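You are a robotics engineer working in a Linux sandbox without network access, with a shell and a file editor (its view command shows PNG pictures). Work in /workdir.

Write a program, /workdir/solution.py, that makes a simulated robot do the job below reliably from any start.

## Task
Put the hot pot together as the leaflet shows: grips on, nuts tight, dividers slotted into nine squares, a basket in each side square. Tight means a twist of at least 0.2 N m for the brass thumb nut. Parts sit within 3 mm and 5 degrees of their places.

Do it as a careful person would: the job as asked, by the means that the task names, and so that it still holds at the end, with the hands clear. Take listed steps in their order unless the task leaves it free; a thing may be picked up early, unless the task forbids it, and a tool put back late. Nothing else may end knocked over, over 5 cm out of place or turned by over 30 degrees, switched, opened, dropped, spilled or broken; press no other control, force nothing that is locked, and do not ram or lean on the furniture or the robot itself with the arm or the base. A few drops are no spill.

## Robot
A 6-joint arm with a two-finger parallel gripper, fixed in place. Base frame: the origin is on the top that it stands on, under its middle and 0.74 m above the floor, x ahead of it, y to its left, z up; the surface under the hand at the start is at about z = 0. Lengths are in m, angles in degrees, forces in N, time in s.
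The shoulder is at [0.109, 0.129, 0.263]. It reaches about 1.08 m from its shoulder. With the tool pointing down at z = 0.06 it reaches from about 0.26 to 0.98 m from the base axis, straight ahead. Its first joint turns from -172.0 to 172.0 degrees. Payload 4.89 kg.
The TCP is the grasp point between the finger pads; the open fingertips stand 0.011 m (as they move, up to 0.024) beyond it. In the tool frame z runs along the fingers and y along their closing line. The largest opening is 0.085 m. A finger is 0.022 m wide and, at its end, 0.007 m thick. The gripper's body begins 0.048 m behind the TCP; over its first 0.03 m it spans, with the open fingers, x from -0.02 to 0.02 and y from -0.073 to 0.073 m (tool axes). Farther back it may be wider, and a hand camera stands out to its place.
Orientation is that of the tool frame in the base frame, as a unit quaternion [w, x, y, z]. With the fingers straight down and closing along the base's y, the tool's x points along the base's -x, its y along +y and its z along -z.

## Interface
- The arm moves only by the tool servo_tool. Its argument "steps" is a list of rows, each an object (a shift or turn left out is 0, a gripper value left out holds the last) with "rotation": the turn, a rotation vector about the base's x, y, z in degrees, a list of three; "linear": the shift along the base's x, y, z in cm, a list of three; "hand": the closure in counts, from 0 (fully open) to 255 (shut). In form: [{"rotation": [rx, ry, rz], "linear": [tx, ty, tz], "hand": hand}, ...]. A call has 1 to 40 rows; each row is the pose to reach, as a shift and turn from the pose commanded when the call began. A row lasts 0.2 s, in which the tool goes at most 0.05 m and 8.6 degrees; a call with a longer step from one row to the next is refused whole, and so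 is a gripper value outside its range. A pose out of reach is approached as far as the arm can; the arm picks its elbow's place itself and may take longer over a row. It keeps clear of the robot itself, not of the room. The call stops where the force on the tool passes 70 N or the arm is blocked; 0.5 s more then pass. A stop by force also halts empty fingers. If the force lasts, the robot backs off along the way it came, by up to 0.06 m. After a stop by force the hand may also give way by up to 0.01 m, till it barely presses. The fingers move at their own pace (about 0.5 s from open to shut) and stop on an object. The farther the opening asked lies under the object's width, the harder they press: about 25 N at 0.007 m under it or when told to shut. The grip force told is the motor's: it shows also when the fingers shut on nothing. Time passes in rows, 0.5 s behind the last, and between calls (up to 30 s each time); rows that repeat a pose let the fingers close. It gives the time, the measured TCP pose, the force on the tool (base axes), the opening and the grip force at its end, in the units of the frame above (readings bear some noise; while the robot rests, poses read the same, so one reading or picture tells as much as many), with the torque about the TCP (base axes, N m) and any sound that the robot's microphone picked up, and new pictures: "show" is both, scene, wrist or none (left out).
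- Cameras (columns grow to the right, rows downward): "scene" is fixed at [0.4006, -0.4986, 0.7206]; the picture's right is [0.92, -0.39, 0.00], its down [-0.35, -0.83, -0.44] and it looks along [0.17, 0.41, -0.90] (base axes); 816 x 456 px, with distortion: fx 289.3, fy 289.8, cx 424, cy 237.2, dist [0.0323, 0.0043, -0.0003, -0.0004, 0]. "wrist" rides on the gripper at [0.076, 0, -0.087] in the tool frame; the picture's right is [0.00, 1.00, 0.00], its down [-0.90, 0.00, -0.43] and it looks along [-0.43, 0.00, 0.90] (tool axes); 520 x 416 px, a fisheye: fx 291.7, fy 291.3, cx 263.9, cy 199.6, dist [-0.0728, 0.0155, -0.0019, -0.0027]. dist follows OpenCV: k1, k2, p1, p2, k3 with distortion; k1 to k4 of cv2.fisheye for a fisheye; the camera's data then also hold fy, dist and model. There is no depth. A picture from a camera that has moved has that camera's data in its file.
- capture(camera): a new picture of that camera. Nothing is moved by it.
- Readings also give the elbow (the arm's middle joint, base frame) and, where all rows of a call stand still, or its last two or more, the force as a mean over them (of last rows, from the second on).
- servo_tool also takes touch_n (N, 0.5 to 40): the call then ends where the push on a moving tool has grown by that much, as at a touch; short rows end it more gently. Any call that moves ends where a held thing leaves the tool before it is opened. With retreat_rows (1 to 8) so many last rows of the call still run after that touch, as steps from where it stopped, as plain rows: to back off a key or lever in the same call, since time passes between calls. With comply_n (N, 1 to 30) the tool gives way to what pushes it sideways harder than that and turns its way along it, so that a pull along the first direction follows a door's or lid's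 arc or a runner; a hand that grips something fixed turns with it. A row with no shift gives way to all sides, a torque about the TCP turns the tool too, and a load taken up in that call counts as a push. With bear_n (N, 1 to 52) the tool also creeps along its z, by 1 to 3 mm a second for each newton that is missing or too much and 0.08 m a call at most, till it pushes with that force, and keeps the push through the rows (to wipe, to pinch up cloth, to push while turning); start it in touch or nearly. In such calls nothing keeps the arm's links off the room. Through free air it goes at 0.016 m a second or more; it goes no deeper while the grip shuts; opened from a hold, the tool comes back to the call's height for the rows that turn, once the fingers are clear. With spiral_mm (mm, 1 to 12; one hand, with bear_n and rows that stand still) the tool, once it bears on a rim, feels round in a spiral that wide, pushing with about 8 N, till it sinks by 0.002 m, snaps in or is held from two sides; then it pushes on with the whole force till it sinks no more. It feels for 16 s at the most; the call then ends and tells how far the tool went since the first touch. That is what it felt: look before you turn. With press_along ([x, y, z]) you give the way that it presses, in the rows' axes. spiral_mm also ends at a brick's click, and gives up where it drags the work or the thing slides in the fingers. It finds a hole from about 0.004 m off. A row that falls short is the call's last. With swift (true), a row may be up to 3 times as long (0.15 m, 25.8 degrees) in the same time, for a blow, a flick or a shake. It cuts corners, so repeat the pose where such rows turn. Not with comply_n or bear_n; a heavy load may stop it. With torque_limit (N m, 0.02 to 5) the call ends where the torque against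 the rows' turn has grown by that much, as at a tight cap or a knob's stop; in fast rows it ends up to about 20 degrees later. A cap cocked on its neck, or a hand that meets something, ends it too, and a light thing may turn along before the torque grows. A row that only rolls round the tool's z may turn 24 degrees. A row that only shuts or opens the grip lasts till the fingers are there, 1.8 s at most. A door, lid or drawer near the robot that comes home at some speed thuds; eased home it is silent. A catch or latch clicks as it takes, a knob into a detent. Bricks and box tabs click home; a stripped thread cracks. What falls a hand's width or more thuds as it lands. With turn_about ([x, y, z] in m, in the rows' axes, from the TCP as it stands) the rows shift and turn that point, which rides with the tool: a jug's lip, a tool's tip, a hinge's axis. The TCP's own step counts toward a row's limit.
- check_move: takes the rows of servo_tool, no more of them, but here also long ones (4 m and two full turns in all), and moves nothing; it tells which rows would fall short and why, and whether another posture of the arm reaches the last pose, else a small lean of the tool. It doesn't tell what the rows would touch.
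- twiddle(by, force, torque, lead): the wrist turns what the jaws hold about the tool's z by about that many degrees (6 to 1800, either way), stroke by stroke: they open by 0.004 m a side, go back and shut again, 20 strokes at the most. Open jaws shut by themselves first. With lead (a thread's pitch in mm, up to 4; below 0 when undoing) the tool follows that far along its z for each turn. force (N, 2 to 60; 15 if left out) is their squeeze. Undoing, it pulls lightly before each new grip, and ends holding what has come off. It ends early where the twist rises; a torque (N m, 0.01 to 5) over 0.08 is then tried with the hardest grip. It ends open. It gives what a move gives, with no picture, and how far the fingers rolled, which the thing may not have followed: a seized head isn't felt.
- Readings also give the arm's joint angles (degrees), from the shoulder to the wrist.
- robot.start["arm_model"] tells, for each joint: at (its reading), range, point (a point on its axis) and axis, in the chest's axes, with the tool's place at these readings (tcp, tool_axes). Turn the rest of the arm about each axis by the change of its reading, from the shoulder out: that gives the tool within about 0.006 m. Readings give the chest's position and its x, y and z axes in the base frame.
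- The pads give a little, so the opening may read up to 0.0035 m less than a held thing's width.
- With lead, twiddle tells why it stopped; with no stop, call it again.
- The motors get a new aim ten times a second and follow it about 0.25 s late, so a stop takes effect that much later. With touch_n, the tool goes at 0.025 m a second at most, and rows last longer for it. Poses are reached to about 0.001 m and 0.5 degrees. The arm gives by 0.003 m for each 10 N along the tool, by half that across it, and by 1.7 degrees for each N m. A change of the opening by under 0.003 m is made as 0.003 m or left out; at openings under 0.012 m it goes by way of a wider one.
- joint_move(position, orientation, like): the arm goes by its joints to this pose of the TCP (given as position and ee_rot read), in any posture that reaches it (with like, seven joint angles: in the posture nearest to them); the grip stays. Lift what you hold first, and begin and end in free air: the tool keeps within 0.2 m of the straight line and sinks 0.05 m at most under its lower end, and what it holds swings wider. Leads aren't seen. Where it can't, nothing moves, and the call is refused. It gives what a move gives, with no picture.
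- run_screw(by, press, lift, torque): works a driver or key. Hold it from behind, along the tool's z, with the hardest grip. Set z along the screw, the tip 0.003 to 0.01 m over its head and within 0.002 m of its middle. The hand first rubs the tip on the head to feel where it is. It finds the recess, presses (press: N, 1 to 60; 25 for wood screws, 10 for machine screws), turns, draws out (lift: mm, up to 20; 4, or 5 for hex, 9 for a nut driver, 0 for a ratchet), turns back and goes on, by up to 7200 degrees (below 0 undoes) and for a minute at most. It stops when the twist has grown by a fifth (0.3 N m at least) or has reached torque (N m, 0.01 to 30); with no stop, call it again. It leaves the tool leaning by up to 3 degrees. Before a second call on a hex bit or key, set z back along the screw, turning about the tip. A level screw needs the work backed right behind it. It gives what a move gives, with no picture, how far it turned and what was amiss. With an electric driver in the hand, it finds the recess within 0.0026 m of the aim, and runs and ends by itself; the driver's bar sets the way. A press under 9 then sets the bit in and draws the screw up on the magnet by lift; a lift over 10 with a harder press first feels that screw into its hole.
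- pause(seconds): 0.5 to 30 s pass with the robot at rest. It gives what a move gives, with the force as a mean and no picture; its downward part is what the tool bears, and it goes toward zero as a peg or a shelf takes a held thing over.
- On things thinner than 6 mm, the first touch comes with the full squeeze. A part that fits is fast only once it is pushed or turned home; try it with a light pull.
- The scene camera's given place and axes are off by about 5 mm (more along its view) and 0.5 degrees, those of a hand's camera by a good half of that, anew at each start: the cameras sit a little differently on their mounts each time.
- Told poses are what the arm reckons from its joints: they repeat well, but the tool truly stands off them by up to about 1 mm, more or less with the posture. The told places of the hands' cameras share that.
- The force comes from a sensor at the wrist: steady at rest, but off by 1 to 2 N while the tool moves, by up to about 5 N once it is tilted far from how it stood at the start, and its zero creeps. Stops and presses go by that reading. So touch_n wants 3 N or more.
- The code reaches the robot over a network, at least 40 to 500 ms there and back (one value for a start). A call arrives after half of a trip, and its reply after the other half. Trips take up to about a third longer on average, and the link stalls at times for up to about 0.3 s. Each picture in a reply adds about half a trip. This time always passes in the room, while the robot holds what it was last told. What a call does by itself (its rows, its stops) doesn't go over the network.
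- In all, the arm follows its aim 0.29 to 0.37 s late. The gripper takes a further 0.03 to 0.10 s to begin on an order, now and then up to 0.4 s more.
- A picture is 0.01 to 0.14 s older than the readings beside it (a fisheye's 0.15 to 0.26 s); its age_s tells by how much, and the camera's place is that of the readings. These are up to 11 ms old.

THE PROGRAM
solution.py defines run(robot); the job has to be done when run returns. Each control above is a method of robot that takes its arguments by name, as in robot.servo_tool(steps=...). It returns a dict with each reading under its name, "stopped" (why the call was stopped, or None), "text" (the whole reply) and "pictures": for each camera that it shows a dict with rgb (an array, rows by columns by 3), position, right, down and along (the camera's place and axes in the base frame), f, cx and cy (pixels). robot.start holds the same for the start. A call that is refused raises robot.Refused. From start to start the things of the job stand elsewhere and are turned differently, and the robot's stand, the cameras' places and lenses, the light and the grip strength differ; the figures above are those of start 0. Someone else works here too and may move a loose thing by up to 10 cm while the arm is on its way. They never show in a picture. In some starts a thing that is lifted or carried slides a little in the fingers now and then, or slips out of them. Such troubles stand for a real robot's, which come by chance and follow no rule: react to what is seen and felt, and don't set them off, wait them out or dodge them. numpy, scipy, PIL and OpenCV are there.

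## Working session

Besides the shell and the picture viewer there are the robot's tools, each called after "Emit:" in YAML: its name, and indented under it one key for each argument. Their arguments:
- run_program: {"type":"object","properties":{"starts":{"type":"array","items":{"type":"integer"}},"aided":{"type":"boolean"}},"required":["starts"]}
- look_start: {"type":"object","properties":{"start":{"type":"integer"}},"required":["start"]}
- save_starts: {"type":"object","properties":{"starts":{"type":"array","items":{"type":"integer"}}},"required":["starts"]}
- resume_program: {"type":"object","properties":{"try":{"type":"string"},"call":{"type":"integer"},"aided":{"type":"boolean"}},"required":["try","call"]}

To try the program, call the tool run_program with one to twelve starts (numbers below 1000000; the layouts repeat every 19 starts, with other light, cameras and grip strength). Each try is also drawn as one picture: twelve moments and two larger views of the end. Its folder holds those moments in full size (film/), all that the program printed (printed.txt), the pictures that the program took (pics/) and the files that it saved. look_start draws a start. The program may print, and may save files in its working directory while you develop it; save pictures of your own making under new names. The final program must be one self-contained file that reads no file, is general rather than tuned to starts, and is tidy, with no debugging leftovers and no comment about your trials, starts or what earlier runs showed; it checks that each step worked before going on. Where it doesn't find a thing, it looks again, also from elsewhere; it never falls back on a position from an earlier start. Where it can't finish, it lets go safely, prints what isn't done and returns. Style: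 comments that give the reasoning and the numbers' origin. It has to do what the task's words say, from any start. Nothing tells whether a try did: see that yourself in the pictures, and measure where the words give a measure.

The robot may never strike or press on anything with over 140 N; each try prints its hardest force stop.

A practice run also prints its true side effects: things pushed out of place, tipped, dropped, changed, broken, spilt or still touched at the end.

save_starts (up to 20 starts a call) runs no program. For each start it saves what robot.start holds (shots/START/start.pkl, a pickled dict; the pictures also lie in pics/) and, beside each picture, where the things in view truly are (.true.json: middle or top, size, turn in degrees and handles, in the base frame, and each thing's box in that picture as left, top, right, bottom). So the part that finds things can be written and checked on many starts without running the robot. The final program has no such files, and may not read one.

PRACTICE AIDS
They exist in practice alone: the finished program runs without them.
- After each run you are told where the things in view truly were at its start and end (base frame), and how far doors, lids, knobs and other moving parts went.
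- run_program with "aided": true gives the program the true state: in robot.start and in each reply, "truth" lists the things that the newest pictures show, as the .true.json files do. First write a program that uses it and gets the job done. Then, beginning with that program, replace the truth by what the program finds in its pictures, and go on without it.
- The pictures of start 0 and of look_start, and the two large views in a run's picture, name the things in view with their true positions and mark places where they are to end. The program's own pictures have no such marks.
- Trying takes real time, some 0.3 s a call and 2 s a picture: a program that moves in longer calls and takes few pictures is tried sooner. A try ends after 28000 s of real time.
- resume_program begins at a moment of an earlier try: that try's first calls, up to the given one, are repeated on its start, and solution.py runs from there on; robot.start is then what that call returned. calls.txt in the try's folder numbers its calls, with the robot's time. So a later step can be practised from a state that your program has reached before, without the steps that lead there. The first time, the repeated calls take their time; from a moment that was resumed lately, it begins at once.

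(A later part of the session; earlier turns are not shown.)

```bash
cd /workdir/dev/src; cat 00_head.py 05_parts.py 10_camera.py 20_world.py
```

```text
"""Puts the nine-square hot pot together in the leaflet's order.

Lengths are in metres, angles in degrees, all in the base frame unless said otherwise.
A tool pose is [x, y, z, yaw, pitch]: the hand camera looks towards the heading `yaw`, the jaws
close across it, and `pitch` leans the fingers from straight down towards that heading.
"""
import functools
import itertools
import math

import cv2
import numpy as np
from scipy import ndimage
from scipy.optimize import least_squares
from scipy.spatial.transform import Rotation

UP = np.array([0.0, 0.0, 1.0])


class Trouble(Exception):
    """A step did not go as it should; the message says what was seen or felt."""


class NoWay(Trouble):
    """A move was not begun, since the arm would not get there freely."""


def unit(v):
    return v / np.linalg.norm(v, axis=-1, keepdims=True)


def wrap(angle, period=360.0):
    return (angle + period / 2) % period - period / 2


def heading(yaw):
    a = np.radians(yaw)
    return np.stack([np.cos(a), np.sin(a), np.zeros_like(a)], -1)


def bearing(v):
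    return np.degrees(np.arctan2(v[..., 1], v[..., 0]))


def level_axes(yaw):
    return np.stack([heading(yaw), heading(yaw + 90.0), UP], -1)


def tool_axes(yaw, pitch):
    """The tool's x, y and z as columns, for one pose or for many."""
    b = np.radians(pitch)[..., None]
    ahead = heading(yaw)
    return np.stack([-ahead * np.cos(b) - UP * np.sin(b), heading(yaw + 90.0),
                     ahead * np.sin(b) - UP * np.cos(b)], -1)


def yaw_and_pitch(axes):
    yaw = bearing(axes[:, 1]) - 90.0
    return yaw, math.degrees(math.atan2(axes[:, 2] @ heading(yaw), -axes[2, 2]))


def make_pose(point, yaw, pitch=0.0):
    return np.array([*point, yaw, pitch], float)


def raised(pose, by):
    return pose + [0.0, 0.0, by, 0.0, 0.0]


# ---------------------------------------------------------------------------------- the parts
# Sizes as measured in the hand camera's pictures. A thing's origin is the middle of its foot and
# its x runs along its length; the pot's x runs through both lugs.

RIM_RADIUS, RIM_TOP, POT_FLOOR = 0.1158, 0.0717, 0.004
LUG_END, LUG_HALF_WIDTH, LUG_TOP = 0.160, 0.033, 0.058
STUD_X, STUD_TOP = 0.146, 0.084
GRIP_HALF, GRIP_HEIGHT, HOLE_PITCH = (0.040, 0.014), 0.014, 0.025
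NUT_RADIUS, NUT_COLLAR, NUT_HEIGHT = 0.0125, 0.004, 0.014
NUT_TOP = LUG_TOP + GRIP_HEIGHT + NUT_HEIGHT   # once it is tight
DIVIDER_HALF, DIVIDER_HEIGHT, SLOT_X = 0.103, 0.058, 0.036
RACK_TOP = 0.068                               # of the dividers that stand in it
BASKET_RADIUS, BASKET_RIM = 0.027, 0.0514
KNOB_RADIUS, KNOB_FOOT, KNOB_TOP = 0.0076, 0.079, 0.111
SQUARE_X = 0.0737                              # midway between a divider and the pot's wall
LEAFLET_HALF, LEAFLET_TOP, LEAFLET_DEPTH = 0.21, 0.265, 0.195


class Thing:
    def __init__(self, kind, place, axes):
        self.kind, self.place, self.axes = kind, np.array(place, float), axes

    @property
    def yaw(self):
        return bearing(self.axes[:, 1]) - 90.0

    def point(self, local):
        return self.place + np.asarray(local, float) @ self.axes.T

    def moved(self, change):
        """A copy shifted and turned (radians) along its own axes."""
        return Thing(self.kind, self.point(change[:3]),
                     self.axes @ Rotation.from_rotvec(change[3:6]).as_matrix())


def upright(kind, place, yaw):
    return Thing(kind, place, level_axes(yaw))


# ---------------------------------------------------------------------------------- pictures

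TABLE_RGB = np.array([128.0, 150.0, 128.0])    # balancing the table to this makes the steel grey


class View:
    """One picture with its camera model, its colours balanced on the green table."""

    def __init__(self, picture, opening=0.085, mount=np.zeros(6)):
        self.told_place = np.array(picture["position"], float)
        axes = np.array([picture["right"], picture["down"], picture["along"]], float).T
        self.told_axes = Rotation.from_matrix(axes).as_matrix()
        self.focal = np.array([picture["f"], picture.get("fy", picture["f"])])
        self.middle = np.array([picture["cx"], picture["cy"]])
        self.lens = np.array(picture.get("dist", np.zeros(4)), float)
        self.fisheye = picture.get("model") == "fisheye"
        self.set_mount(mount)

        rgb = picture["rgb"].astype(np.float32)
        self.burnt = rgb.max(-1) > 250
        r, g, b = np.moveaxis(rgb, -1, 0)
        table = (g - (r + b) / 2 > 0.09 * g) & (g > 1.03 * r) & (g > 50)
        if table.sum() > 500:
            rgb *= (TABLE_RGB / np.median(rgb[table], axis=0)).astype(np.float32)
        self.rgb = rgb
        self.free = self.unhidden(opening) if self.fisheye else np.ones_like(table)

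    def set_mount(self, mount):
        """`mount`: the camera's shift and turn (radians) off its told place, in its own axes."""
        self.place = self.told_place + self.told_axes @ mount[:3]
        self.axes = self.told_axes @ Rotation.from_rotvec(mount[3:]).as_matrix()

    def unhidden(self, opening):
        """Pixels inside the fisheye's circle that the fingers leave free (their outline as it
        shows in the hand camera's pictures, a few pixels wider)."""
        row, col = np.indices(self.rgb.shape[:2])
        side = np.abs(col - self.middle[0])
        beside = side - (44 + 1300 * opening)
        between = (side < 1060 * opening - 8) & (row < 358)
        outside = (beside > 0) & (row < 282 + 0.4 * beside)
        return (np.hypot(side, row - self.middle[1]) < 286) & ((row < 226) | between | outside)

    def project(self, points):
        q = (points - self.place) @ self.axes
        across = np.hypot(q[..., 0], q[..., 1]) + 1e-12
        angle = np.minimum(np.arctan2(across, q[..., 2]), 1.3)    # beyond any picture's corner
        t = angle if self.fisheye else np.tan(angle)
        terms = self.lens if self.fisheye else self.lens[:2]
        radius = t * np.polyval([*terms[::-1], 1.0], t * t)
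        return q[..., :2] * (radius / across)[..., None] * self.focal + self.middle

    def read(self, image, points):
        """Values of `image` where a grid of points shows; NaN where the camera sees nothing."""
        return self.at(image, self.project(points))

    def at(self, image, pixels):
        image = np.where(self.free, image, np.nan).astype(np.float32)
        return cv2.remap(image, pixels.astype(np.float32), None, cv2.INTER_LINEAR,
                         borderValue=math.nan)

    def looks(self):
        """How much each pixel looks like each material, from 0 to 1. The limits lie between the
        materials' hues, which hold in shade. As (warm, yellow): table (-0.14, 0.14), steel (0, 0),
        grip (0.31, 0.23), rack (0.18, 0.27), brass (0.18, 0.58), a basket's knob (0.63, 0.18)."""
        r, g, b = np.moveaxis(cv2.GaussianBlur(self.rgb, (3, 3), 0.6) + 4.0, -1, 0)
        warm, yellow = (r - g) / np.maximum(r, g), (g - b) / np.maximum(g, b)
        grey = ramp(warm, -0.09, -0.04) * ramp(warm, 0.16, 0.10) * ramp(np.abs(yellow), 0.17, 0.11)
        return {"table": ramp(warm, -0.04, -0.09) * ramp(yellow, 0.02, 0.07),
                "steel": grey * ramp(g, 35.0, 50.0),
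                "paper": grey * ramp(g, 90.0, 130.0),
                "wood": ramp(warm, 0.14, 0.22) * ramp(np.abs(warm - yellow - 0.08), 0.19, 0.12),
                "rack": ramp(warm, 0.03, 0.09) * ramp(np.abs(warm - yellow + 0.09), 0.19, 0.12) * ramp(yellow, 0.12, 0.18),
                "brass": ramp(yellow - warm, 0.20, 0.30) * ramp(warm, -0.06, 0.0),
                "red": ramp(warm - yellow, 0.20, 0.32) * ramp(warm, 0.25, 0.35)}


def ramp(value, zero_at, one_at):
    return np.clip((value - zero_at) / (one_at - zero_at), 0.0, 1.0)


# ---------------------------------------------------------------------------------- the room

# The arm's lengths, from the joint places in robot.start["arm_model"].
SHOULDER = np.array([0.06, 0.0, 0.263])        # on the first joint's axis
UPPER_ARM, FOREARM, WRIST_LINK, HAND_LENGTH = 0.425, 0.392, 0.100, 0.242
SIDE_OFFSET = 0.134                            # the hand stands this far left of the arm's plane
STRETCH = (0.160, 0.803)                       # shoulder to wrist, short of the elbow's limits
WRIST_TURN = 168.0                             # the last joint stops at 175


def finger_reach(opening):
    """How far the fingertips stand beyond the TCP: they swing on a 57 mm link, from 11 mm when
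    open to 24 mm when shut."""
    return math.sqrt(0.05715 ** 2 - (opening / 2 - 0.0049) ** 2) - 0.032


def hand_balls(opening):
    """Balls (x, y, z, radius in the tool's axes) that cover the fingers, the body and the camera."""
    tip, half = finger_reach(opening), opening / 2
    finger = [(0.007, half + 0.0035, tip - 0.004, 0.0045), (-0.007, half + 0.0035, tip - 0.004, 0.0045),
              (0.0, half + 0.005, tip - 0.022, 0.012), (0.0, half + 0.015, tip - 0.048, 0.019),
              (0.0, half / 2 + 0.038, tip - 0.072, 0.020), (0.0, 0.053, -0.070, 0.022)]
    body = [(0.0, 0.0, -0.072, 0.025), (0.0, 0.0, -0.115, 0.045), (0.0, 0.0, -0.170, 0.045),
            (0.082, 0.0, -0.090, 0.033), (0.055, 0.0, -0.115, 0.020), (-0.044, 0.0, -0.100, 0.036)]
    return np.array(finger + [(x, -y, z, r) for x, y, z, r in finger] + body)


def posture(poses):
    """For tool poses: how far each lies within reach (below 0: out of it), the first joint's
    angle, and balls that cover the arm's links with the elbow up."""
    axes = tool_axes(poses[:, 3], poses[:, 4])
    hand, ahead = axes[..., 2], -axes[..., 0]
    wrist = poses[:, :3] - HAND_LENGTH * hand
    out = wrist - SHOULDER
    radius = np.maximum(np.hypot(out[:, 0], out[:, 1]), SIDE_OFFSET + 1e-6)
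    swing = bearing(out) - np.degrees(np.arcsin(SIDE_OFFSET / radius))
    forward, left = heading(swing), heading(swing + 90.0)
    link = unit(np.cross(hand, left))
    knuckle = wrist - WRIST_LINK * link
    u, v = ((knuckle - SHOULDER) * forward).sum(1), knuckle[:, 2] - SHOULDER[2]
    stretch = np.hypot(u, v)
    roll = np.degrees(np.arctan2((np.cross(link, ahead) * hand).sum(1), (link * ahead).sum(1)))
    spare = np.min([stretch - STRETCH[0], STRETCH[1] - stretch, u - 0.03,
                    (WRIST_TURN - np.abs(roll)) * 0.002], axis=0)

    cosine = (UPPER_ARM ** 2 + stretch ** 2 - FOREARM ** 2) / (2 * UPPER_ARM * stretch)
    rise = (np.arctan2(v, u) + np.arccos(np.clip(cosine, -1, 1)))[:, None]
    elbow = SHOULDER + UPPER_ARM * (np.cos(rise) * forward + np.sin(rise) * UP)
    forearm_end = knuckle - SIDE_OFFSET * left
    centres = [wrist, knuckle]
    centres += [elbow + t * (forearm_end - elbow) for t in np.linspace(0, 1, 7)]
    centres += [SHOULDER + t * (elbow - SHOULDER) + SIDE_OFFSET * left for t in np.linspace(0.2, 1, 5)]
    return spare, swing, np.stack(centres, 1)


LINK_RADIUS = 0.062                            # the joint housings; the tubes are thinner


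def block(centre, yaw, half_x, half_y, top, rounding=0.0):
    """An upright obstacle: a rectangle grown by `rounding`, from the table up to `top`."""
    return [centre[0], centre[1], yaw, half_x, half_y, top, rounding]


STAND = [block((0.02, -0.04), 0.0, 0.135, 0.17, 0.10),     # the plate that the robot stands on
         block((-0.08, -0.165), 0.0, 0.0, 0.0, 1.2, 0.025)]    # and the pole on its corner
COLUMN = [block(SHOULDER, 0.0, 0.0, 0.0, 0.34, 0.085)]     # the robot's own foot


def blocks_of(thing):
    place, yaw = thing.place, thing.yaw
    if thing.kind == "leaflet":
        # A tent, as a stair of blocks, and the room's wall, which may stand right behind it.
        # The wall is a wide curve here, since the leaflet may stand a few degrees askew to it.
        steps = [(0.165 * k / 10, LEAFLET_TOP * (k + 1) / 10) for k in range(10)]
        return ([block(thing.point([(front + LEAFLET_DEPTH) / 2, 0, 0]), yaw, (LEAFLET_DEPTH - front) / 2,
                       LEAFLET_HALF + 0.01, top) for front, top in steps]
                + [block(thing.point([LEAFLET_DEPTH + 2.0, 0, 0]), yaw, 0.0, 0.0, 3.0, 2.0)])
    if thing.kind.startswith("pot"):
        return [block(place, yaw, 0.0, 0.0, RIM_TOP, RIM_RADIUS)] + [
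            block(thing.point([x, 0, 0]), yaw, *GRIP_HALF[::-1], NUT_TOP) for x in (STUD_X, -STUD_X)]
    shapes = {"rack": [(0.0, 0.0, RACK_TOP, 0.125)],
              "divider": [(DIVIDER_HALF, 0.001, RACK_TOP, 0.0)],
              "grip": [(*GRIP_HALF, GRIP_HEIGHT, 0.0)],
              "nut": [(0.0, 0.0, NUT_HEIGHT, NUT_RADIUS)],
              "basket": [(0.0, 0.0, BASKET_RIM, BASKET_RADIUS), (0.0, 0.0, KNOB_TOP + place[2], KNOB_RADIUS)]}
    return [block(place, yaw, *shape) for shape in shapes[thing.kind]]


def load_balls(held):
    """Balls that cover a held thing, whose place and axes are given in the tool's."""
    local = {"grip": [(x, 0.0, 0.014, 0.015) for x in (-0.028, 0.0, 0.028)],
             "nut": [(0.0, 0.0, 0.013, 0.014)],
             "basket": [(0.0, 0.0, 0.026, 0.032)],
             "divider": [(x, 0.0, 0.015, 0.016) for x in np.linspace(-0.09, 0.09, 7)]}[held.kind]
    return np.array([[*held.point(ball[:3]), ball[3]] for ball in local])


def distance(points, blocks):
    """From each point to the nearest block; below 0 inside one."""
    x, y, yaw, half_x, half_y, top, rounding = np.array(blocks).T
    dx, dy = points[..., :1] - x, points[..., 1:2] - y
    c, s = np.cos(np.radians(yaw)), np.sin(np.radians(yaw))
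    u, v = np.abs(dx * c + dy * s) - half_x, np.abs(dy * c - dx * s) - half_y
    flat = np.hypot(np.maximum(u, 0), np.maximum(v, 0)) + np.minimum(np.maximum(u, v), 0) - rounding
    over = points[..., 2:] - top
    return (np.hypot(np.maximum(flat, 0), np.maximum(over, 0))
            + np.minimum(np.maximum(flat, over), 0)).min(-1)


def clearance(poses, balls, blocks):
    """For each pose, the least gap from the hand (with its load) and the arm to the obstacles;
    a pose out of reach gets -1."""
    spare, _, links = posture(poses)
    axes = tool_axes(poses[:, 3], poses[:, 4])
    centres = poses[:, None, :3] + np.einsum("nij,mj->nmi", axes, balls[:, :3])
    hand = distance(centres, blocks + STAND + COLUMN) - balls[:, 3]
    arm = np.minimum(distance(links, blocks + STAND), links[..., 2]) - LINK_RADIUS
    # The fingertips are meant to come down to the table, the rest of the hand is not.
    table = np.where(balls[:, 2] < -0.015, centres[..., 2] - balls[:, 3], np.inf)
    return np.where(spare < 0, -1.0, np.min([hand.min(1), arm.min(1), table.min(1)], axis=0))
```

```bash
cd /workdir/dev/src; cat 30_arm.py 40_find.py
```

```text
# ---------------------------------------------------------------------------------- moving

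# Openings that the jaws reach at these closure counts, as the gripper reads them.
JAW_OPENINGS = [0.0, 0.0099, 0.0211, 0.0320, 0.0419, 0.0640, 0.0851]
JAW_COUNTS = [255, 224, 192, 160, 128, 64, 0]
ROW_SHIFT, ROW_TURN = 0.042, 7.0               # a row may go 0.05 m and 8.6 degrees


def to_polar(pose):
    """[radius, bearing, z, yaw from the arm's plane, pitch] about the first joint. Paths that
    are straight in these terms neither cut through the base nor wind the wrist past its stop."""
    out = pose[:3] - SHOULDER
    swing = posture(pose[None])[1][0]
    yaw = swing + wrap(pose[3] - swing)
    return np.array([math.hypot(out[0], out[1]), bearing(out), pose[2], yaw - bearing(out), pose[4]])


def from_polar(polar):
    flat = SHOULDER + polar[:, :1] * heading(polar[:, 1])
    return np.column_stack([flat[:, :2], polar[:, 2], polar[:, 3] + polar[:, 1], polar[:, 4]])


def in_rows(dense):
    """Picks rows from a densely sampled path, starting and ending gently."""
    step = np.diff(dense, axis=0)
    cost = np.maximum(np.linalg.norm(step[:, :3], axis=1) / ROW_SHIFT,
                      np.linalg.norm(step[:, 3:], axis=1) / ROW_TURN)
    along = np.concatenate([[0.0], np.cumsum(cost + 1e-9)])
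    count = math.ceil(along[-1]) + 2
    pace = np.minimum(1.0, 0.4 * np.minimum(np.arange(count) + 1, count - np.arange(count)))
    at = np.cumsum(pace) / pace.sum() * along[-1]
    return np.column_stack([np.interp(at, along, column) for column in dense.T])


def polar_path(corners):
    legs = [from_polar(np.linspace(a, b, 30)) for a, b in zip(corners, corners[1:])]
    return in_rows(np.vstack(legs))


def above(polar, height):
    """A polar pose raised to `height`, and drawn in as far as the arm's reach then calls for."""
    if polar[2] >= height:
        return polar
    options = np.array([[polar[0] - inward, polar[1], height, *polar[3:]] for inward in np.arange(0.0, 0.1, 0.01)])
    return options[np.argmax(posture(from_polar(options))[0] > 0.002)]


def route(start, goal, balls, blocks, lowest):
    """Rows that go up to at least `lowest`, across and down, 15 mm off everything (or as far off
    as the ends are); or None. Where no plain arc will do, the arm swings before or after it
    changes its reach, or swings and turns the hand at mid reach."""
    ends = clearance(np.array([start, goal]), balls, blocks)
    if ends[1] < 0:
        return None
    margin = max(min(0.015, ends.min() - 0.002), -0.02)
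    a, b = to_polar(start), to_polar(goal)
    half = (a + b) / 2
    detours = ([], [(a[0], half)], [(b[0], half)], [(0.55, a), (0.55, b)], [(0.42, a), (0.42, b)],
               [(a[0], (a + half) / 2), (0.55, half), (0.55, b)])
    for detour, height in itertools.product(detours, lowest + np.array([0.0, 0.05, 0.12, 0.2])):
        over_a, over_b = above(a, height), above(b, height)
        level = max(over_a[2], over_b[2])
        rows = polar_path([a, over_a, *([radius, c[1], level, c[3], c[4]] for radius, c in detour), over_b, b])
        if clearance(np.vstack([rows, (rows[1:] + rows[:-1]) / 2]), balls, blocks).min() >= margin:
            return rows
    return None


class Arm:
    """The robot's controls in terms of absolute poses."""

    def __init__(self, robot):
        self.robot = robot
        self.mount = np.zeros(6)
        self.bias = np.zeros(3)
        self.sightings = []
        self.take(robot.start)

    def take(self, reading):
        """Keeps a reading. Rows count from the last commanded pose, which is taken to be the
        measured one; so each move also works off the small error that the last one left."""
        self.reading = reading
        w, x, y, z = reading["ee_rot"]
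        self.point = np.array(reading["position"], float) - self.bias
        self.axes = Rotation.from_quat([x, y, z, w]).as_matrix()
        self.opening = reading["opening"]
        return reading

    @property
    def pose(self):
        return make_pose(self.point, *yaw_and_pitch(self.axes))

    def rows_to(self, poses):
        turns = Rotation.from_matrix(tool_axes(poses[:, 3], poses[:, 4]) @ self.axes.T)
        return [{"linear": ((pose[:3] - self.point) * 100).tolist(), "rotation": turn.tolist()}
                for pose, turn in zip(poses, turns.as_rotvec(degrees=True))]

    def follow(self, poses, **options):
        """Runs through the poses and comes to rest. Only a touch that was asked for may stop it."""
        most = 22 if np.ptp(poses[:, 3]) > 90 else 39      # a call stays under half a turn
        for part in np.array_split(poses, math.ceil(len(poses) / most)):
            rows = self.rows_to(part)
            reading = self.take(self.robot.servo_tool(steps=rows + rows[-1:], **options))
            if reading["stopped"] and "touch_n" in options and "force" in reading["stopped"]:
                return True
            if reading["stopped"] or "out of reach" in reading["text"]:
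                raise Trouble(f"a move ended early: {reading['stopped'] or 'out of reach'}")
        return False

    def offset_to(self, goal):
        offset = goal - self.pose
        offset[3] = wrap(offset[3])
        return offset

    def straight(self, goal):
        self.follow(in_rows(np.array([self.pose, self.pose + self.offset_to(goal)])))

    def settle_on(self, goal):
        """Long moves end up to 1 mm and 0.5 degrees off; short ones take most of that away."""
        for _ in range(4):
            offset = self.offset_to(goal)
            if np.abs(offset[:3]).max() < 0.00025 and np.abs(offset[3:]).max() < 0.15:
                break
            self.straight(goal)

    def feel(self, goal, force, pace=0.002):
        """A slow straight move (`pace` a row, as a stop takes effect 0.3 s late) that ends at a
        touch; tells whether it did."""
        offset = self.offset_to(goal)
        count = min(39, math.ceil(np.linalg.norm(offset[:3]) / pace + 0.1))
        return self.follow(self.pose + np.linspace(0, offset, count + 1)[1:], touch_n=force)

    def jaws(self, opening):
        count = float(np.interp(opening, JAW_OPENINGS, JAW_COUNTS))
        self.take(self.robot.servo_tool(steps=[{"hand": count}] * 3))
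        return self.opening

    def look(self):
        """A picture from the hand, after a rest longer than the picture's age."""
        reading = self.take(self.robot.servo_tool(steps=[{}] * 2, show="wrist"))
        view = View(reading["pictures"]["wrist"], self.opening, self.mount)
        self.sightings.append((view.told_axes, reading["position"] - view.told_place))
        return view

    def find_bias(self):
        """The told places of the tool and of its camera disagree by up to a millimetre, the same
        way all over the table. Pictures taken all ways round tell that from the fixed step
        between the two; from here on the tool is read in the camera's terms."""
        design = np.vstack([np.hstack([axes, np.eye(3)[:, :2]]) for axes, _ in self.sightings])
        steps = np.concatenate([step for _, step in self.sightings])
        self.bias[:2] = np.linalg.lstsq(design, steps, rcond=None)[0][3:]
        self.take(self.reading)


# ---------------------------------------------------------------------------------- finding

class Plan:
    """A square of the table seen from above, put together from several pictures. What lies at
    the plan's height is sharp in it; other things are smeared, differently by each picture."""

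    def __init__(self, views, centre, half, height, cell):
        ticks = np.arange(-half, half + cell / 2, cell)
        x, y = np.meshgrid(ticks + centre[0], ticks + centre[1])
        self.points = np.stack([x, y, np.full_like(x, height)], -1)
        self.cell = cell
        self.sights = []
        for view in views:
            sight = view.place - self.points
            steepness = sight[..., 2] / np.linalg.norm(sight, axis=-1)
            self.sights.append((view, view.project(self.points), steepness ** 6))

    def share(self, material):
        """The material's share in each cell, steep pictures counting most; 0 where none shows."""
        total, weights = 0.0, 1e-9
        for view, pixels, weight in self.sights:
            value = view.at(view.looks[material], pixels)
            total = total + np.nan_to_num(value) * weight
            weights = weights + np.isfinite(value) * weight
        return (total / weights).astype(np.float32)

    def mean_over(self, image, shape, reach, yaw):
        """The mean of `image` over a shape (a test of x, y) laid on every cell, turned by `yaw`."""
        count = math.ceil(reach / self.cell)
        x, y = np.meshgrid(*[np.arange(-3 * count - 1, 3 * count + 2) * self.cell / 3] * 2)
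        c, s = math.cos(math.radians(yaw)), math.sin(math.radians(yaw))
        fine = shape(x * c + y * s, y * c - x * s).astype(np.float32)
        kernel = cv2.resize(fine, (2 * count + 1,) * 2, interpolation=cv2.INTER_AREA)
        return cv2.filter2D(image, -1, kernel / kernel.sum(), borderType=cv2.BORDER_CONSTANT)

    def peaks(self, score_at, yaws, least, apart, allowed=True):
        """The best places and turns by `score_at(yaw)`, as (score, [x, y, 0], yaw), best first."""
        scores = np.array([score_at(yaw) for yaw in yaws])
        best = scores.max(0) * allowed
        found = []
        while best.max() > least:
            at = np.unravel_index(best.argmax(), best.shape)
            found.append((float(best[at]), self.points[at] * [1, 1, 0], yaws[scores[:, at[0], at[1]].argmax()]))
            best[np.linalg.norm(self.points - self.points[at], axis=-1) < apart] = 0.0
        return found


def rectangle(half_x, half_y, middle_x=0.0):
    return lambda x, y: (np.abs(x - middle_x) < half_x) & (np.abs(y) < half_y)


def ring(inner, outer):
    return lambda x, y: (np.hypot(x, y) >= inner) & (np.hypot(x, y) < outer)


def frame(half_x, half_y, gap, width):
    outer = rectangle(half_x + gap + width, half_y + gap + width)
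    return lambda x, y: outer(x, y) & ~rectangle(half_x + gap, half_y + gap)(x, y)


def spot_pots(views, centre, half):
    """Steel discs of the pot's size with the table round them and a lug on either side."""
    plan = Plan(views, centre, half, 0.064, 0.005)
    steel, table = plan.share("steel"), plan.share("table")
    disc = plan.mean_over(steel, ring(0.0, 0.106), 0.11, 0.0) * plan.mean_over(table, ring(0.121, 0.14), 0.14, 0.0)

    def score(yaw):
        lugs = plan.mean_over(steel, lambda x, y: rectangle(0.02, 0.033, 0.14)(np.abs(x), y), 0.165, yaw)
        return disc * (1.0 + lugs) / 2

    return plan.peaks(score, np.arange(0.0, 180.0, 4.0), 0.2, 0.15)


def spot_leaflets(views, pot):
    """The leaflet's lower edge, 0.42 long: paper behind it, table before it and past its ends
    (which tells it from the table's own edge). The yaw points from that edge to the back."""
    plan = Plan(views, pot, 0.6, 0.0, 0.005)
    paper, table = plan.share("paper"), plan.share("table")

    def past_ends(x, y):
        return rectangle(0.015, 0.245, 0.015)(x, y) & (np.abs(y) > 0.215)

    def score(yaw):
        return (plan.mean_over(paper, rectangle(0.015, 0.21, 0.015), 0.215, yaw)
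                * plan.mean_over(table, rectangle(0.015, 0.21, -0.015), 0.215, yaw)
                * (0.3 + 0.7 * plan.mean_over(table, past_ends, 0.25, yaw))
                * ((plan.points - pot) @ heading(yaw) > 0.12))

    near = np.linalg.norm(plan.points - pot, axis=-1) < 0.35
    return plan.peaks(score, np.arange(0.0, 360.0, 3.0), 0.35, 0.3, near)


# What each loose thing shows from above: material, height, its shape, a band round it that is
# free of that material, and the reach of both.
PATCHES = {"grip": ("wood", 0.012, rectangle(0.038, 0.012), frame(0.040, 0.014, 0.006, 0.008), 0.062),
           "nut": ("brass", 0.011, ring(0.003, 0.012), ring(0.020, 0.028), 0.028),
           "basket": ("red", 0.098, ring(0.0, 0.007), ring(0.020, 0.028), 0.028),
           "rack": ("rack", 0.020, ring(0.0, 0.060), ring(0.130, 0.160), 0.160)}


def spot_parts(views, kind, centre, half, blocks):
    """Things of a kind that lie clear of these obstacles. The table has to show round them,
    which rules out the leaflet's drawings and the furniture."""
    material, height, shape, band, reach = PATCHES[kind]
    plan = Plan(views, centre, half + reach, height, 0.006 if kind == "rack" else 0.002)
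    stuff = plan.share(material)
    allowed = plan.mean_over(plan.share("table"), band, reach, 0.0) > 0.25
    allowed &= np.linalg.norm((plan.points - centre)[..., :2], axis=-1) < half
    if blocks:
        allowed[allowed] = distance(plan.points[allowed] * [1, 1, 0], blocks) > 0.006

    def score(yaw):
        return plan.mean_over(stuff, shape, reach, yaw) - plan.mean_over(stuff, band, reach, yaw)

    yaws = np.arange(0.0, 180.0, 6.0) if kind == "grip" else [0.0]
    return plan.peaks(score, yaws, 0.4, 0.75 * reach, allowed)


def spot_dividers(views, rack):
    """The dividers' faces mirror the table and the rack, but their top edges show as grey lines."""
    plan = Plan(views, rack, 0.2, RACK_TOP, 0.001)
    steel = plan.share("steel")

    def score(yaw):
        return (plan.mean_over(steel, rectangle(0.101, 0.0013), 0.11, yaw)
                - plan.mean_over(steel, frame(0.101, 0.0013, 0.003, 0.005), 0.11, yaw))

    near = np.linalg.norm((plan.points - rack)[..., :2], axis=-1) < 0.11
    rough = plan.peaks(score, np.arange(0.0, 180.0, 2.0), 0.12, 1.0, near)
    if not rough:
        return []
    found = []
    for peak in plan.peaks(score, rough[0][2] + np.arange(-3.0, 3.1, 0.5), 0.3, 0.02, near):
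        # A line also fits fairly well when shifted along itself; keep the best on each line.
        if all(abs((peak[1] - other[1]) @ heading(other[2] + 90.0)) > 0.015 for other in found):
            found.append(peak)
    return found
```

```bash
cd /workdir/dev/src; cat 50_measure.py 60_cell.py
```

```text
# ---------------------------------------------------------------------------------- measuring

def circle(radius, count, middle_x=0.0):
    """Points on a level circle, and the outward direction at each."""
    out = heading(np.arange(count) * 360.0 / count)
    return out * radius + [middle_x, 0.0, 0.0], out


def sides(start, end, outward, count):
    """Points on a level line and on its mirror image through the origin."""
    points, out = np.linspace([*start, 0.0], [*end, 0.0], count), np.tile([*outward, 0.0], (count, 1))
    return np.vstack([points, -points]), np.vstack([out, -out])


def silhouette(eye, curve, low, high, rounding=0.0):
    """The outline of an upright prism with rounded edges: its lower edge where a side faces the
    eye, else its upper one. Rows of (point, direction along the edge, direction outward)."""
    points, out = curve
    facing = ((eye - points) * out).sum(1) > 0
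    core = points - rounding * out + np.where(facing, low + rounding, high - rounding)[:, None] * UP
    along = np.cross(UP, out)
    normal = unit(np.cross(along, core - eye))
    normal *= np.sign((normal * out).sum(1))[:, None]
    return np.stack([core + rounding * normal, along, normal], 1)


def hole(eye, radius, middle_x, top):
    points, out = circle(radius, 16, middle_x)
    return silhouette(eye, (points, -out), top, top)


def pot_outline(eye, grips):
    """The rim where the table shows behind it, and what is bare of the lugs. The first grip
    goes on the lug at +x."""
    points, out = circle(RIM_RADIUS, 180)
    clear = (out @ eye < RIM_RADIUS - 0.016) & (np.abs(points[:, 1]) > LUG_HALF_WIDTH)
    curves = [sides((0.121, y), (0.157, y), (0, np.sign(y)), 28) for y in (LUG_HALF_WIDTH, -LUG_HALF_WIDTH)]
    curves.append(sides((LUG_END, -0.029), (LUG_END, 0.029), (1, 0), 24))
    lugs = np.vstack([silhouette(eye, curve, LUG_TOP - 0.003, LUG_TOP) for curve in curves])
    x = lugs[:, 0, 0]
    bare = (np.abs(x) < STUD_X - GRIP_HALF[1] - 0.002) | (grips == 0) | ((grips == 1) & (x < 0))
    return np.vstack([silhouette(eye, (points[clear], out[clear]), 0.0, RIM_TOP, 0.0064), lugs[bare]])


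def grip_outline(eye):
    x, y = GRIP_HALF
    curves = [sides((0.004 - x, y), (x - 0.004, y), (0, 1), 24), sides((x, 0.003 - y), (x, y - 0.003), (1, 0), 16)]
    return np.vstack([silhouette(eye, curve, 0.0, GRIP_HEIGHT) for curve in curves]
                     + [hole(eye, 0.0032 if k else 0.0036, k * HOLE_PITCH, GRIP_HEIGHT) for k in (-1, 0, 1)])


def nut_outline(eye):
    return np.vstack([silhouette(eye, circle(NUT_RADIUS, 64), NUT_COLLAR, NUT_HEIGHT, 0.001),
                      hole(eye, 0.003, 0.0, NUT_HEIGHT)])


def knob_outline(eye):
    return silhouette(eye, circle(KNOB_RADIUS, 36), KNOB_FOOT, KNOB_TOP, 0.006)


def basket_outline(eye):
    rim = silhouette(eye, circle(BASKET_RADIUS, 96), BASKET_RIM - 0.0024, BASKET_RIM, 0.0012)
    return np.vstack([knob_outline(eye), rim])


# For each kind: its outline, a mix of red, green and blue that is higher on it than beside it,
# and the least step in that mix that counts as its edge (about a third of the step in good light).
NOT_GREEN = (0.5, -1.0, 0.5)
POT_KINDS = ("pot", "pot with one grip", "pot with two grips")
OUTLINES = {**{kind: (functools.partial(pot_outline, grips=grips), NOT_GREEN, 9.0)
               for grips, kind in enumerate(POT_KINDS)},
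            "grip": (grip_outline, (1.0, -1.0, 0.0), 8.0),
            "nut": (nut_outline, (1.0, 0.0, -1.0), 14.0),
            "basket": (basket_outline, (1.0, -1.0, 0.0), 10.0),
            "knob": (knob_outline, (1.0, -1.0, 0.0), 15.0)}


def trace(view, thing, reach):
    """Looks for the thing's outline within `reach` pixels of where it should show. Returns the
    outline's points that were found, the pixels and normals there, and how many were in sight."""
    outline, mix, least = OUTLINES[thing.kind]
    points, along, out = np.moveaxis(outline((view.place - thing.place) @ thing.axes), 1, 0)
    pixels = view.project(thing.point(points))
    tangent = unit(view.project(thing.point(points + 1e-4 * along)) - pixels)
    normal = tangent[:, ::-1] * [1, -1]
    normal *= np.sign(((view.project(thing.point(points + 1e-4 * out)) - pixels) * normal).sum(1))[:, None]

    offsets = np.arange(-reach - 4.0, reach + 4.1, 0.5)
    across = pixels[:, None] + normal[:, None] * offsets[:, None]
    image = np.where(view.burnt, np.nan, view.rgb @ np.float32(mix))
    profile = np.mean([view.at(image, across + side * tangent[:, None]) for side in (-1, 0, 1)], axis=0)
    in_sight = np.isfinite(profile[:, np.abs(offsets) < 4.1]).all(1)

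    # The edge is the strongest step down; its place follows from the area under that step.
    windows = np.lib.stride_tricks.sliding_window_view(profile, 17, axis=1)
    drop = np.nan_to_num(windows[..., 2:8].mean(-1) - windows[..., 9:15].mean(-1), nan=-1.0)
    best = drop.argmax(1)
    window = windows[np.arange(len(best)), best]
    inside, outside = window[:, 1:4].mean(1), window[:, 13:16].mean(1)
    step = np.maximum(inside - outside, 1e-6)
    shift = 0.5 * (((window[:, 4:13] - outside[:, None]) / step[:, None]).sum(1) - 4.5)
    found = (step > least) & (np.abs(shift) < 1.0)
    edges = pixels + normal * (offsets[best + 8] + shift)[:, None]
    return points[found], edges[found], normal[found], in_sight.sum()


def spread(x, y, z, about_x, about_y, about_z):
    """How far a thing may be from where it is thought to be, along and about its own axes."""
    return np.array([x, y, z, *np.radians([about_x, about_y, about_z])])


ON_TABLE = spread(0.02, 0.02, 0.0001, 0.005, 0.005, 10.0)
MOUNT = spread(0.003, 0.003, 0.003, 0.3, 0.3, 0.3)     # as the robot's description gives it


def fit(views, thing, leeway, reaches=(8, 4, 2), calibrate=False):
    """Moves a thing, and with `calibrate` also the camera's mount, till its outline lies on the
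    edges in the pictures. Returns the thing, the share of the outline that then lies within a
    pixel of an edge, and the mount."""
    scale = np.concatenate([leeway, MOUNT]) if calibrate else leeway
    state = np.zeros(len(scale))
    for reach in reaches:
        traces = [trace(view, thing.moved(state * scale), reach) for view in views]

        def misses(state):
            moved = thing.moved(state * scale)
            for view in views if calibrate else ():
                view.set_mount(state[6:] * MOUNT)
            return np.concatenate([((view.project(moved.point(points)) - edges) * normals).sum(1)
                                   for view, (points, edges, normals, _) in zip(views, traces)])

        def costs(state):
            # Edges are good to about half a pixel; those much farther off are someone else's.
            soft = max(0.5, reach / 5)
            miss = misses(state) / soft
            return np.concatenate([np.sign(miss) * np.sqrt(np.log1p(miss ** 2)), state])

        state = least_squares(costs, state, max_nfev=25).x
    share = (np.abs(misses(state)) < 1.0).sum() / max(20, sum(t[3] for t in traces))
    return thing.moved(state * scale), share, (state * scale)[6:]


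def top_edge(view, divider, along):
    """Colours across a divider's top edge, 5 mm to either side, at these places along it. The
    band lies at the foot of the 3 mm chamfers, where the divider has its full length."""
    x, y = np.meshgrid(along, np.arange(-0.005, 0.0051, 0.0005))
    points = divider.point(np.stack([x, y, np.full_like(x, DIVIDER_HEIGHT - 0.003)], -1))
    return np.stack([view.read(view.rgb[..., channel], points) for channel in range(3)], -1)


def divider_shift(view, divider, ends=(1, -1)):
    """How far along itself a divider stands from where it is thought to be, by the given ends of
    its top edge, and how plainly (0 to 1) they show. The edge differs from both its sides."""
    shifts = np.arange(-0.024, 0.0241, 0.00025)
    step = np.repeat([1.0, -1.0], 16) / 16             # 4 mm of edge, then 4 mm without
    score = 0.0
    for end in ends:
        band = top_edge(view, divider, end * DIVIDER_HALF + shifts)
        band = np.stack([band.mean(-1), 3.0 * band @ NOT_GREEN], -1)
        contrast = np.minimum(*[np.linalg.norm(band[7:14] - side, axis=-1) for side in (band[:7], band[14:])])
        shows = ramp(np.nan_to_num(contrast).max(0), 15.0, 40.0)
        score = score + np.correlate(shows, end * step, "valid") / len(ends)
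    best = score.argmax()
    return shifts[best + 15] + 0.000125, score[best]


def slot_depth(view, divider):
    """How much less blue the top edge is at the slots' places than beside them, as a share: an
    open slot shows the wooden rack."""
    def blue(places):
        along = np.add.outer(places, [-0.001, 0.0, 0.001]).ravel()
        return np.nan_to_num(top_edge(view, divider, along)[6:15, :, 2]).max(0).mean()

    return np.mean([1.0 - blue([x]) / max(1.0, blue([x - 0.009, x + 0.009])) for x in (SLOT_X, -SLOT_X)])


# ---------------------------------------------------------------------------------- the bench

CAMERA = np.array([0.076, 0.0, -0.087])        # the hand camera in the tool's axes
OVER_ALL = 0.40                                # a TCP height that clears even the leaflet
OVER_PARTS = KNOB_TOP + 0.02                   # what travels lower may meet a basket that was moved
LOOSE_KINDS, ROUND_KINDS = ("grip", "nut", "basket"), ("nut", "basket")
TURNS = np.array([0, 20, -20, 45, -45, 90, -90, 135, -135, 180])    # to try, the smallest first


def apart(a, b):
    return math.hypot(a[0] - b[0], a[1] - b[1])


class Bench:
    """What is known of the things on the table, and moving and looking among them."""

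    def __init__(self, robot):
        self.robot = robot
        self.arm = Arm(robot)
        self.pot = self.leaflet = self.rack = None
        self.parts = []            # grips, nuts and baskets that lie on the table
        self.in_pot = []           # baskets
        self.held = None           # in the tool's axes

    def blocks(self, but=()):
        things = [self.pot, self.leaflet, self.rack, *self.parts, *self.in_pot]
        return [b for thing in things if thing and thing not in but for b in blocks_of(thing)]

    def balls(self):
        hand = hand_balls(self.arm.opening)
        return np.vstack([hand, load_balls(self.held)]) if self.held else hand

    def way(self, start, goal, balls):
        hang = max((balls[:, 3] - balls[:, :3] @ tool_axes(pose[3], pose[4])[2]).max() for pose in (start, goal))
        return route(start, goal, balls, self.blocks(), OVER_PARTS + hang)

    def travel(self, goals):
        """Goes to the first of these poses that the arm can get to; returns its index."""
        goals = np.array(goals)
        balls = self.balls()
        for index in np.flatnonzero(clearance(goals, balls, self.blocks()) > 0.002):
            rows = self.way(self.arm.pose, goals[index], balls)
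            if rows is not None:
                self.arm.follow(rows)
                return index
        raise NoWay("the arm has no free way there")

    def look_at(self, target, away, yaws=None, tilts=(0, 15, 30, 45), easiest_first=False):
        """A picture of a point from `away`, with the first of these tilts and yaws that the arm
        can get to."""
        now = self.arm.pose[3]
        if yaws is None:
            yaws = now + TURNS
        elif easiest_first:
            yaws = sorted(yaws, key=lambda yaw: abs(wrap(yaw - now)))
        goals = []
        for tilt, yaw in itertools.product(tilts, yaws):
            # The camera looks 25 degrees ahead of the fingers, which hide the picture's lower
            # half; so the target is put 10 degrees above the picture's middle.
            pitch = tilt - 15.0
            sight = heading(yaw) * math.sin(math.radians(tilt)) - UP * math.cos(math.radians(tilt))
            goals.append(make_pose(target - away * sight - tool_axes(yaw, pitch) @ CAMERA, yaw, pitch))
        self.travel(goals)
        return self.arm.look()

    def look_round(self, point):
        """Four pictures from above a point, which show the table to about 0.55 m round it."""
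        swing = posture(make_pose(point, 0.0)[None])[1][0]
        views = []
        for turn in (-135, -45, 45, 135):
            self.travel([make_pose(point, swing + turn)])
            views.append(self.arm.look())
        return views

    def survey(self):
        """Finds the pot, the leaflet and the parts, and the true mount of the hand camera."""
        self.arm.straight(make_pose([*self.arm.point[:2], OVER_ALL], *self.arm.pose[3:]))
        self.arm.jaws(0.085)
        views = self.find_pot()
        for _, place, yaw in spot_leaflets(views, self.pot.place)[:1]:
            self.leaflet = upright("leaflet", place, yaw)

        # Pictures from two heights tell the camera's shift on its mount from its tilt, and those
        # with the pot far to one side tell its roll. As told, the camera is 3 mm off, and the
        # grips' holes have 0.6 mm of play. The room to stand aside is along the leaflet.
        facing = self.leaflet.yaw if self.leaflet else bearing(self.pot.place)
        stations = [(turn, side) for turn, sides in ((0, (-1, 0, 1)), (180, (1, 0, -1))) for side in sides]
        for turn, side in stations:
            spot = self.pot.point([0, 0, 0.06]) + 0.2 * side * heading(facing + 90.0)
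            try:
                views.append(self.look_at(spot, 0.28, facing + turn + TURNS, (15, 0, 30)))
            except NoWay:
                continue           # the other stations will do
        self.pot, share, self.arm.mount = fit(views, self.pot, ON_TABLE, (12, 6, 3, 2), calibrate=True)
        note('calib', self.pot, share, self.arm.mount[:3] * 1e3, np.degrees(self.arm.mount[3:]), self.leaflet)  #DBG
        self.arm.find_bias()
        note('bias', self.arm.bias * 1e3)  #DBG
        if share < 0.45:
            raise Trouble("the pot's outline does not fit the pictures")
        self.update_parts(views, self.pot.place, 0.62)

    def find_pot(self):
        """A pot in plain sight scores over 0.5, other things under 0.45. The arm only moves over
        a sure one, or else over the best ones that it saw from where it started."""
        room = (SHOULDER, 0.9)
        found = spot_pots([View(self.robot.capture(camera="scene")["pictures"]["scene"])], *room)
        if not found or found[0][0] < 0.55:
            found = sorted(found + spot_pots(self.look_round(self.arm.point), *room), key=lambda f: -f[0])
        for _, place, _ in found[:4]:
            views = self.look_round(place + OVER_ALL * UP)
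            for score, place, yaw in spot_pots(views, place, 0.35)[:1]:
                note('pot', score, found[0][0])  #DBG
                if score > 0.5:
                    self.pot = upright("pot", place, yaw)
                    return views
        raise Trouble("the pot was not found")

    def update_parts(self, views, centre, half):
        """Takes over what these pictures show within `half` of a point, and forgets things that
        they ought to show there but do not."""
        def in_sight(thing):
            top = thing.point([0, 0, PATCHES[thing.kind][1]])[None, None]
            return apart(thing.place, centre) < half - 0.01 and any(
                np.isfinite(view.read(view.rgb[..., 0], top)).all() for view in views)

        fixed = [b for thing in (self.pot, self.leaflet) if thing for b in blocks_of(thing)]
        if not self.rack or apart(self.rack.place, centre) < half:
            for _, place, _ in spot_parts(views, "rack", centre, half, fixed)[:1]:
                self.rack = upright("rack", place, self.rack.yaw if self.rack else 0.0)
        if self.rack:
            fixed.append(block(self.rack.place, 0.0, 0.0, 0.0, RACK_TOP, 0.1))
        for kind in LOOSE_KINDS:
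            found = spot_parts(views, kind, centre, half, fixed)
            note('spot', kind, [(round(s, 2), *p[:2].round(3).tolist(), int(y)) for s, p, y in found])  #DBG
            seen = [upright(kind, place, yaw) for _, place, yaw in found]
            self.parts = seen + [part for part in self.parts if part.kind != kind or not (
                in_sight(part) or any(apart(part.place, other.place) < 0.025 for other in seen))]
        note('rack', self.rack)  #DBG

    def search(self, found):
        """Looks over the table round the pot, piece by piece, till `found()` holds."""
        for radius, turn in itertools.product((0.3, 0.5), range(0, 360, 45)):
            if found():
                return
            spot = self.pot.point(radius * heading(turn + 45 * radius))
            if distance(spot, STAND + (blocks_of(self.leaflet) if self.leaflet else [])) < 0.03:
                continue
            try:
                self.update_parts([self.look_at(spot, 0.38)], spot, 0.25)
            except NoWay:
                continue           # out of the arm's reach; the other pieces overlap it
        if not found():
            raise Trouble("it is nowhere to be seen on the table")
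```

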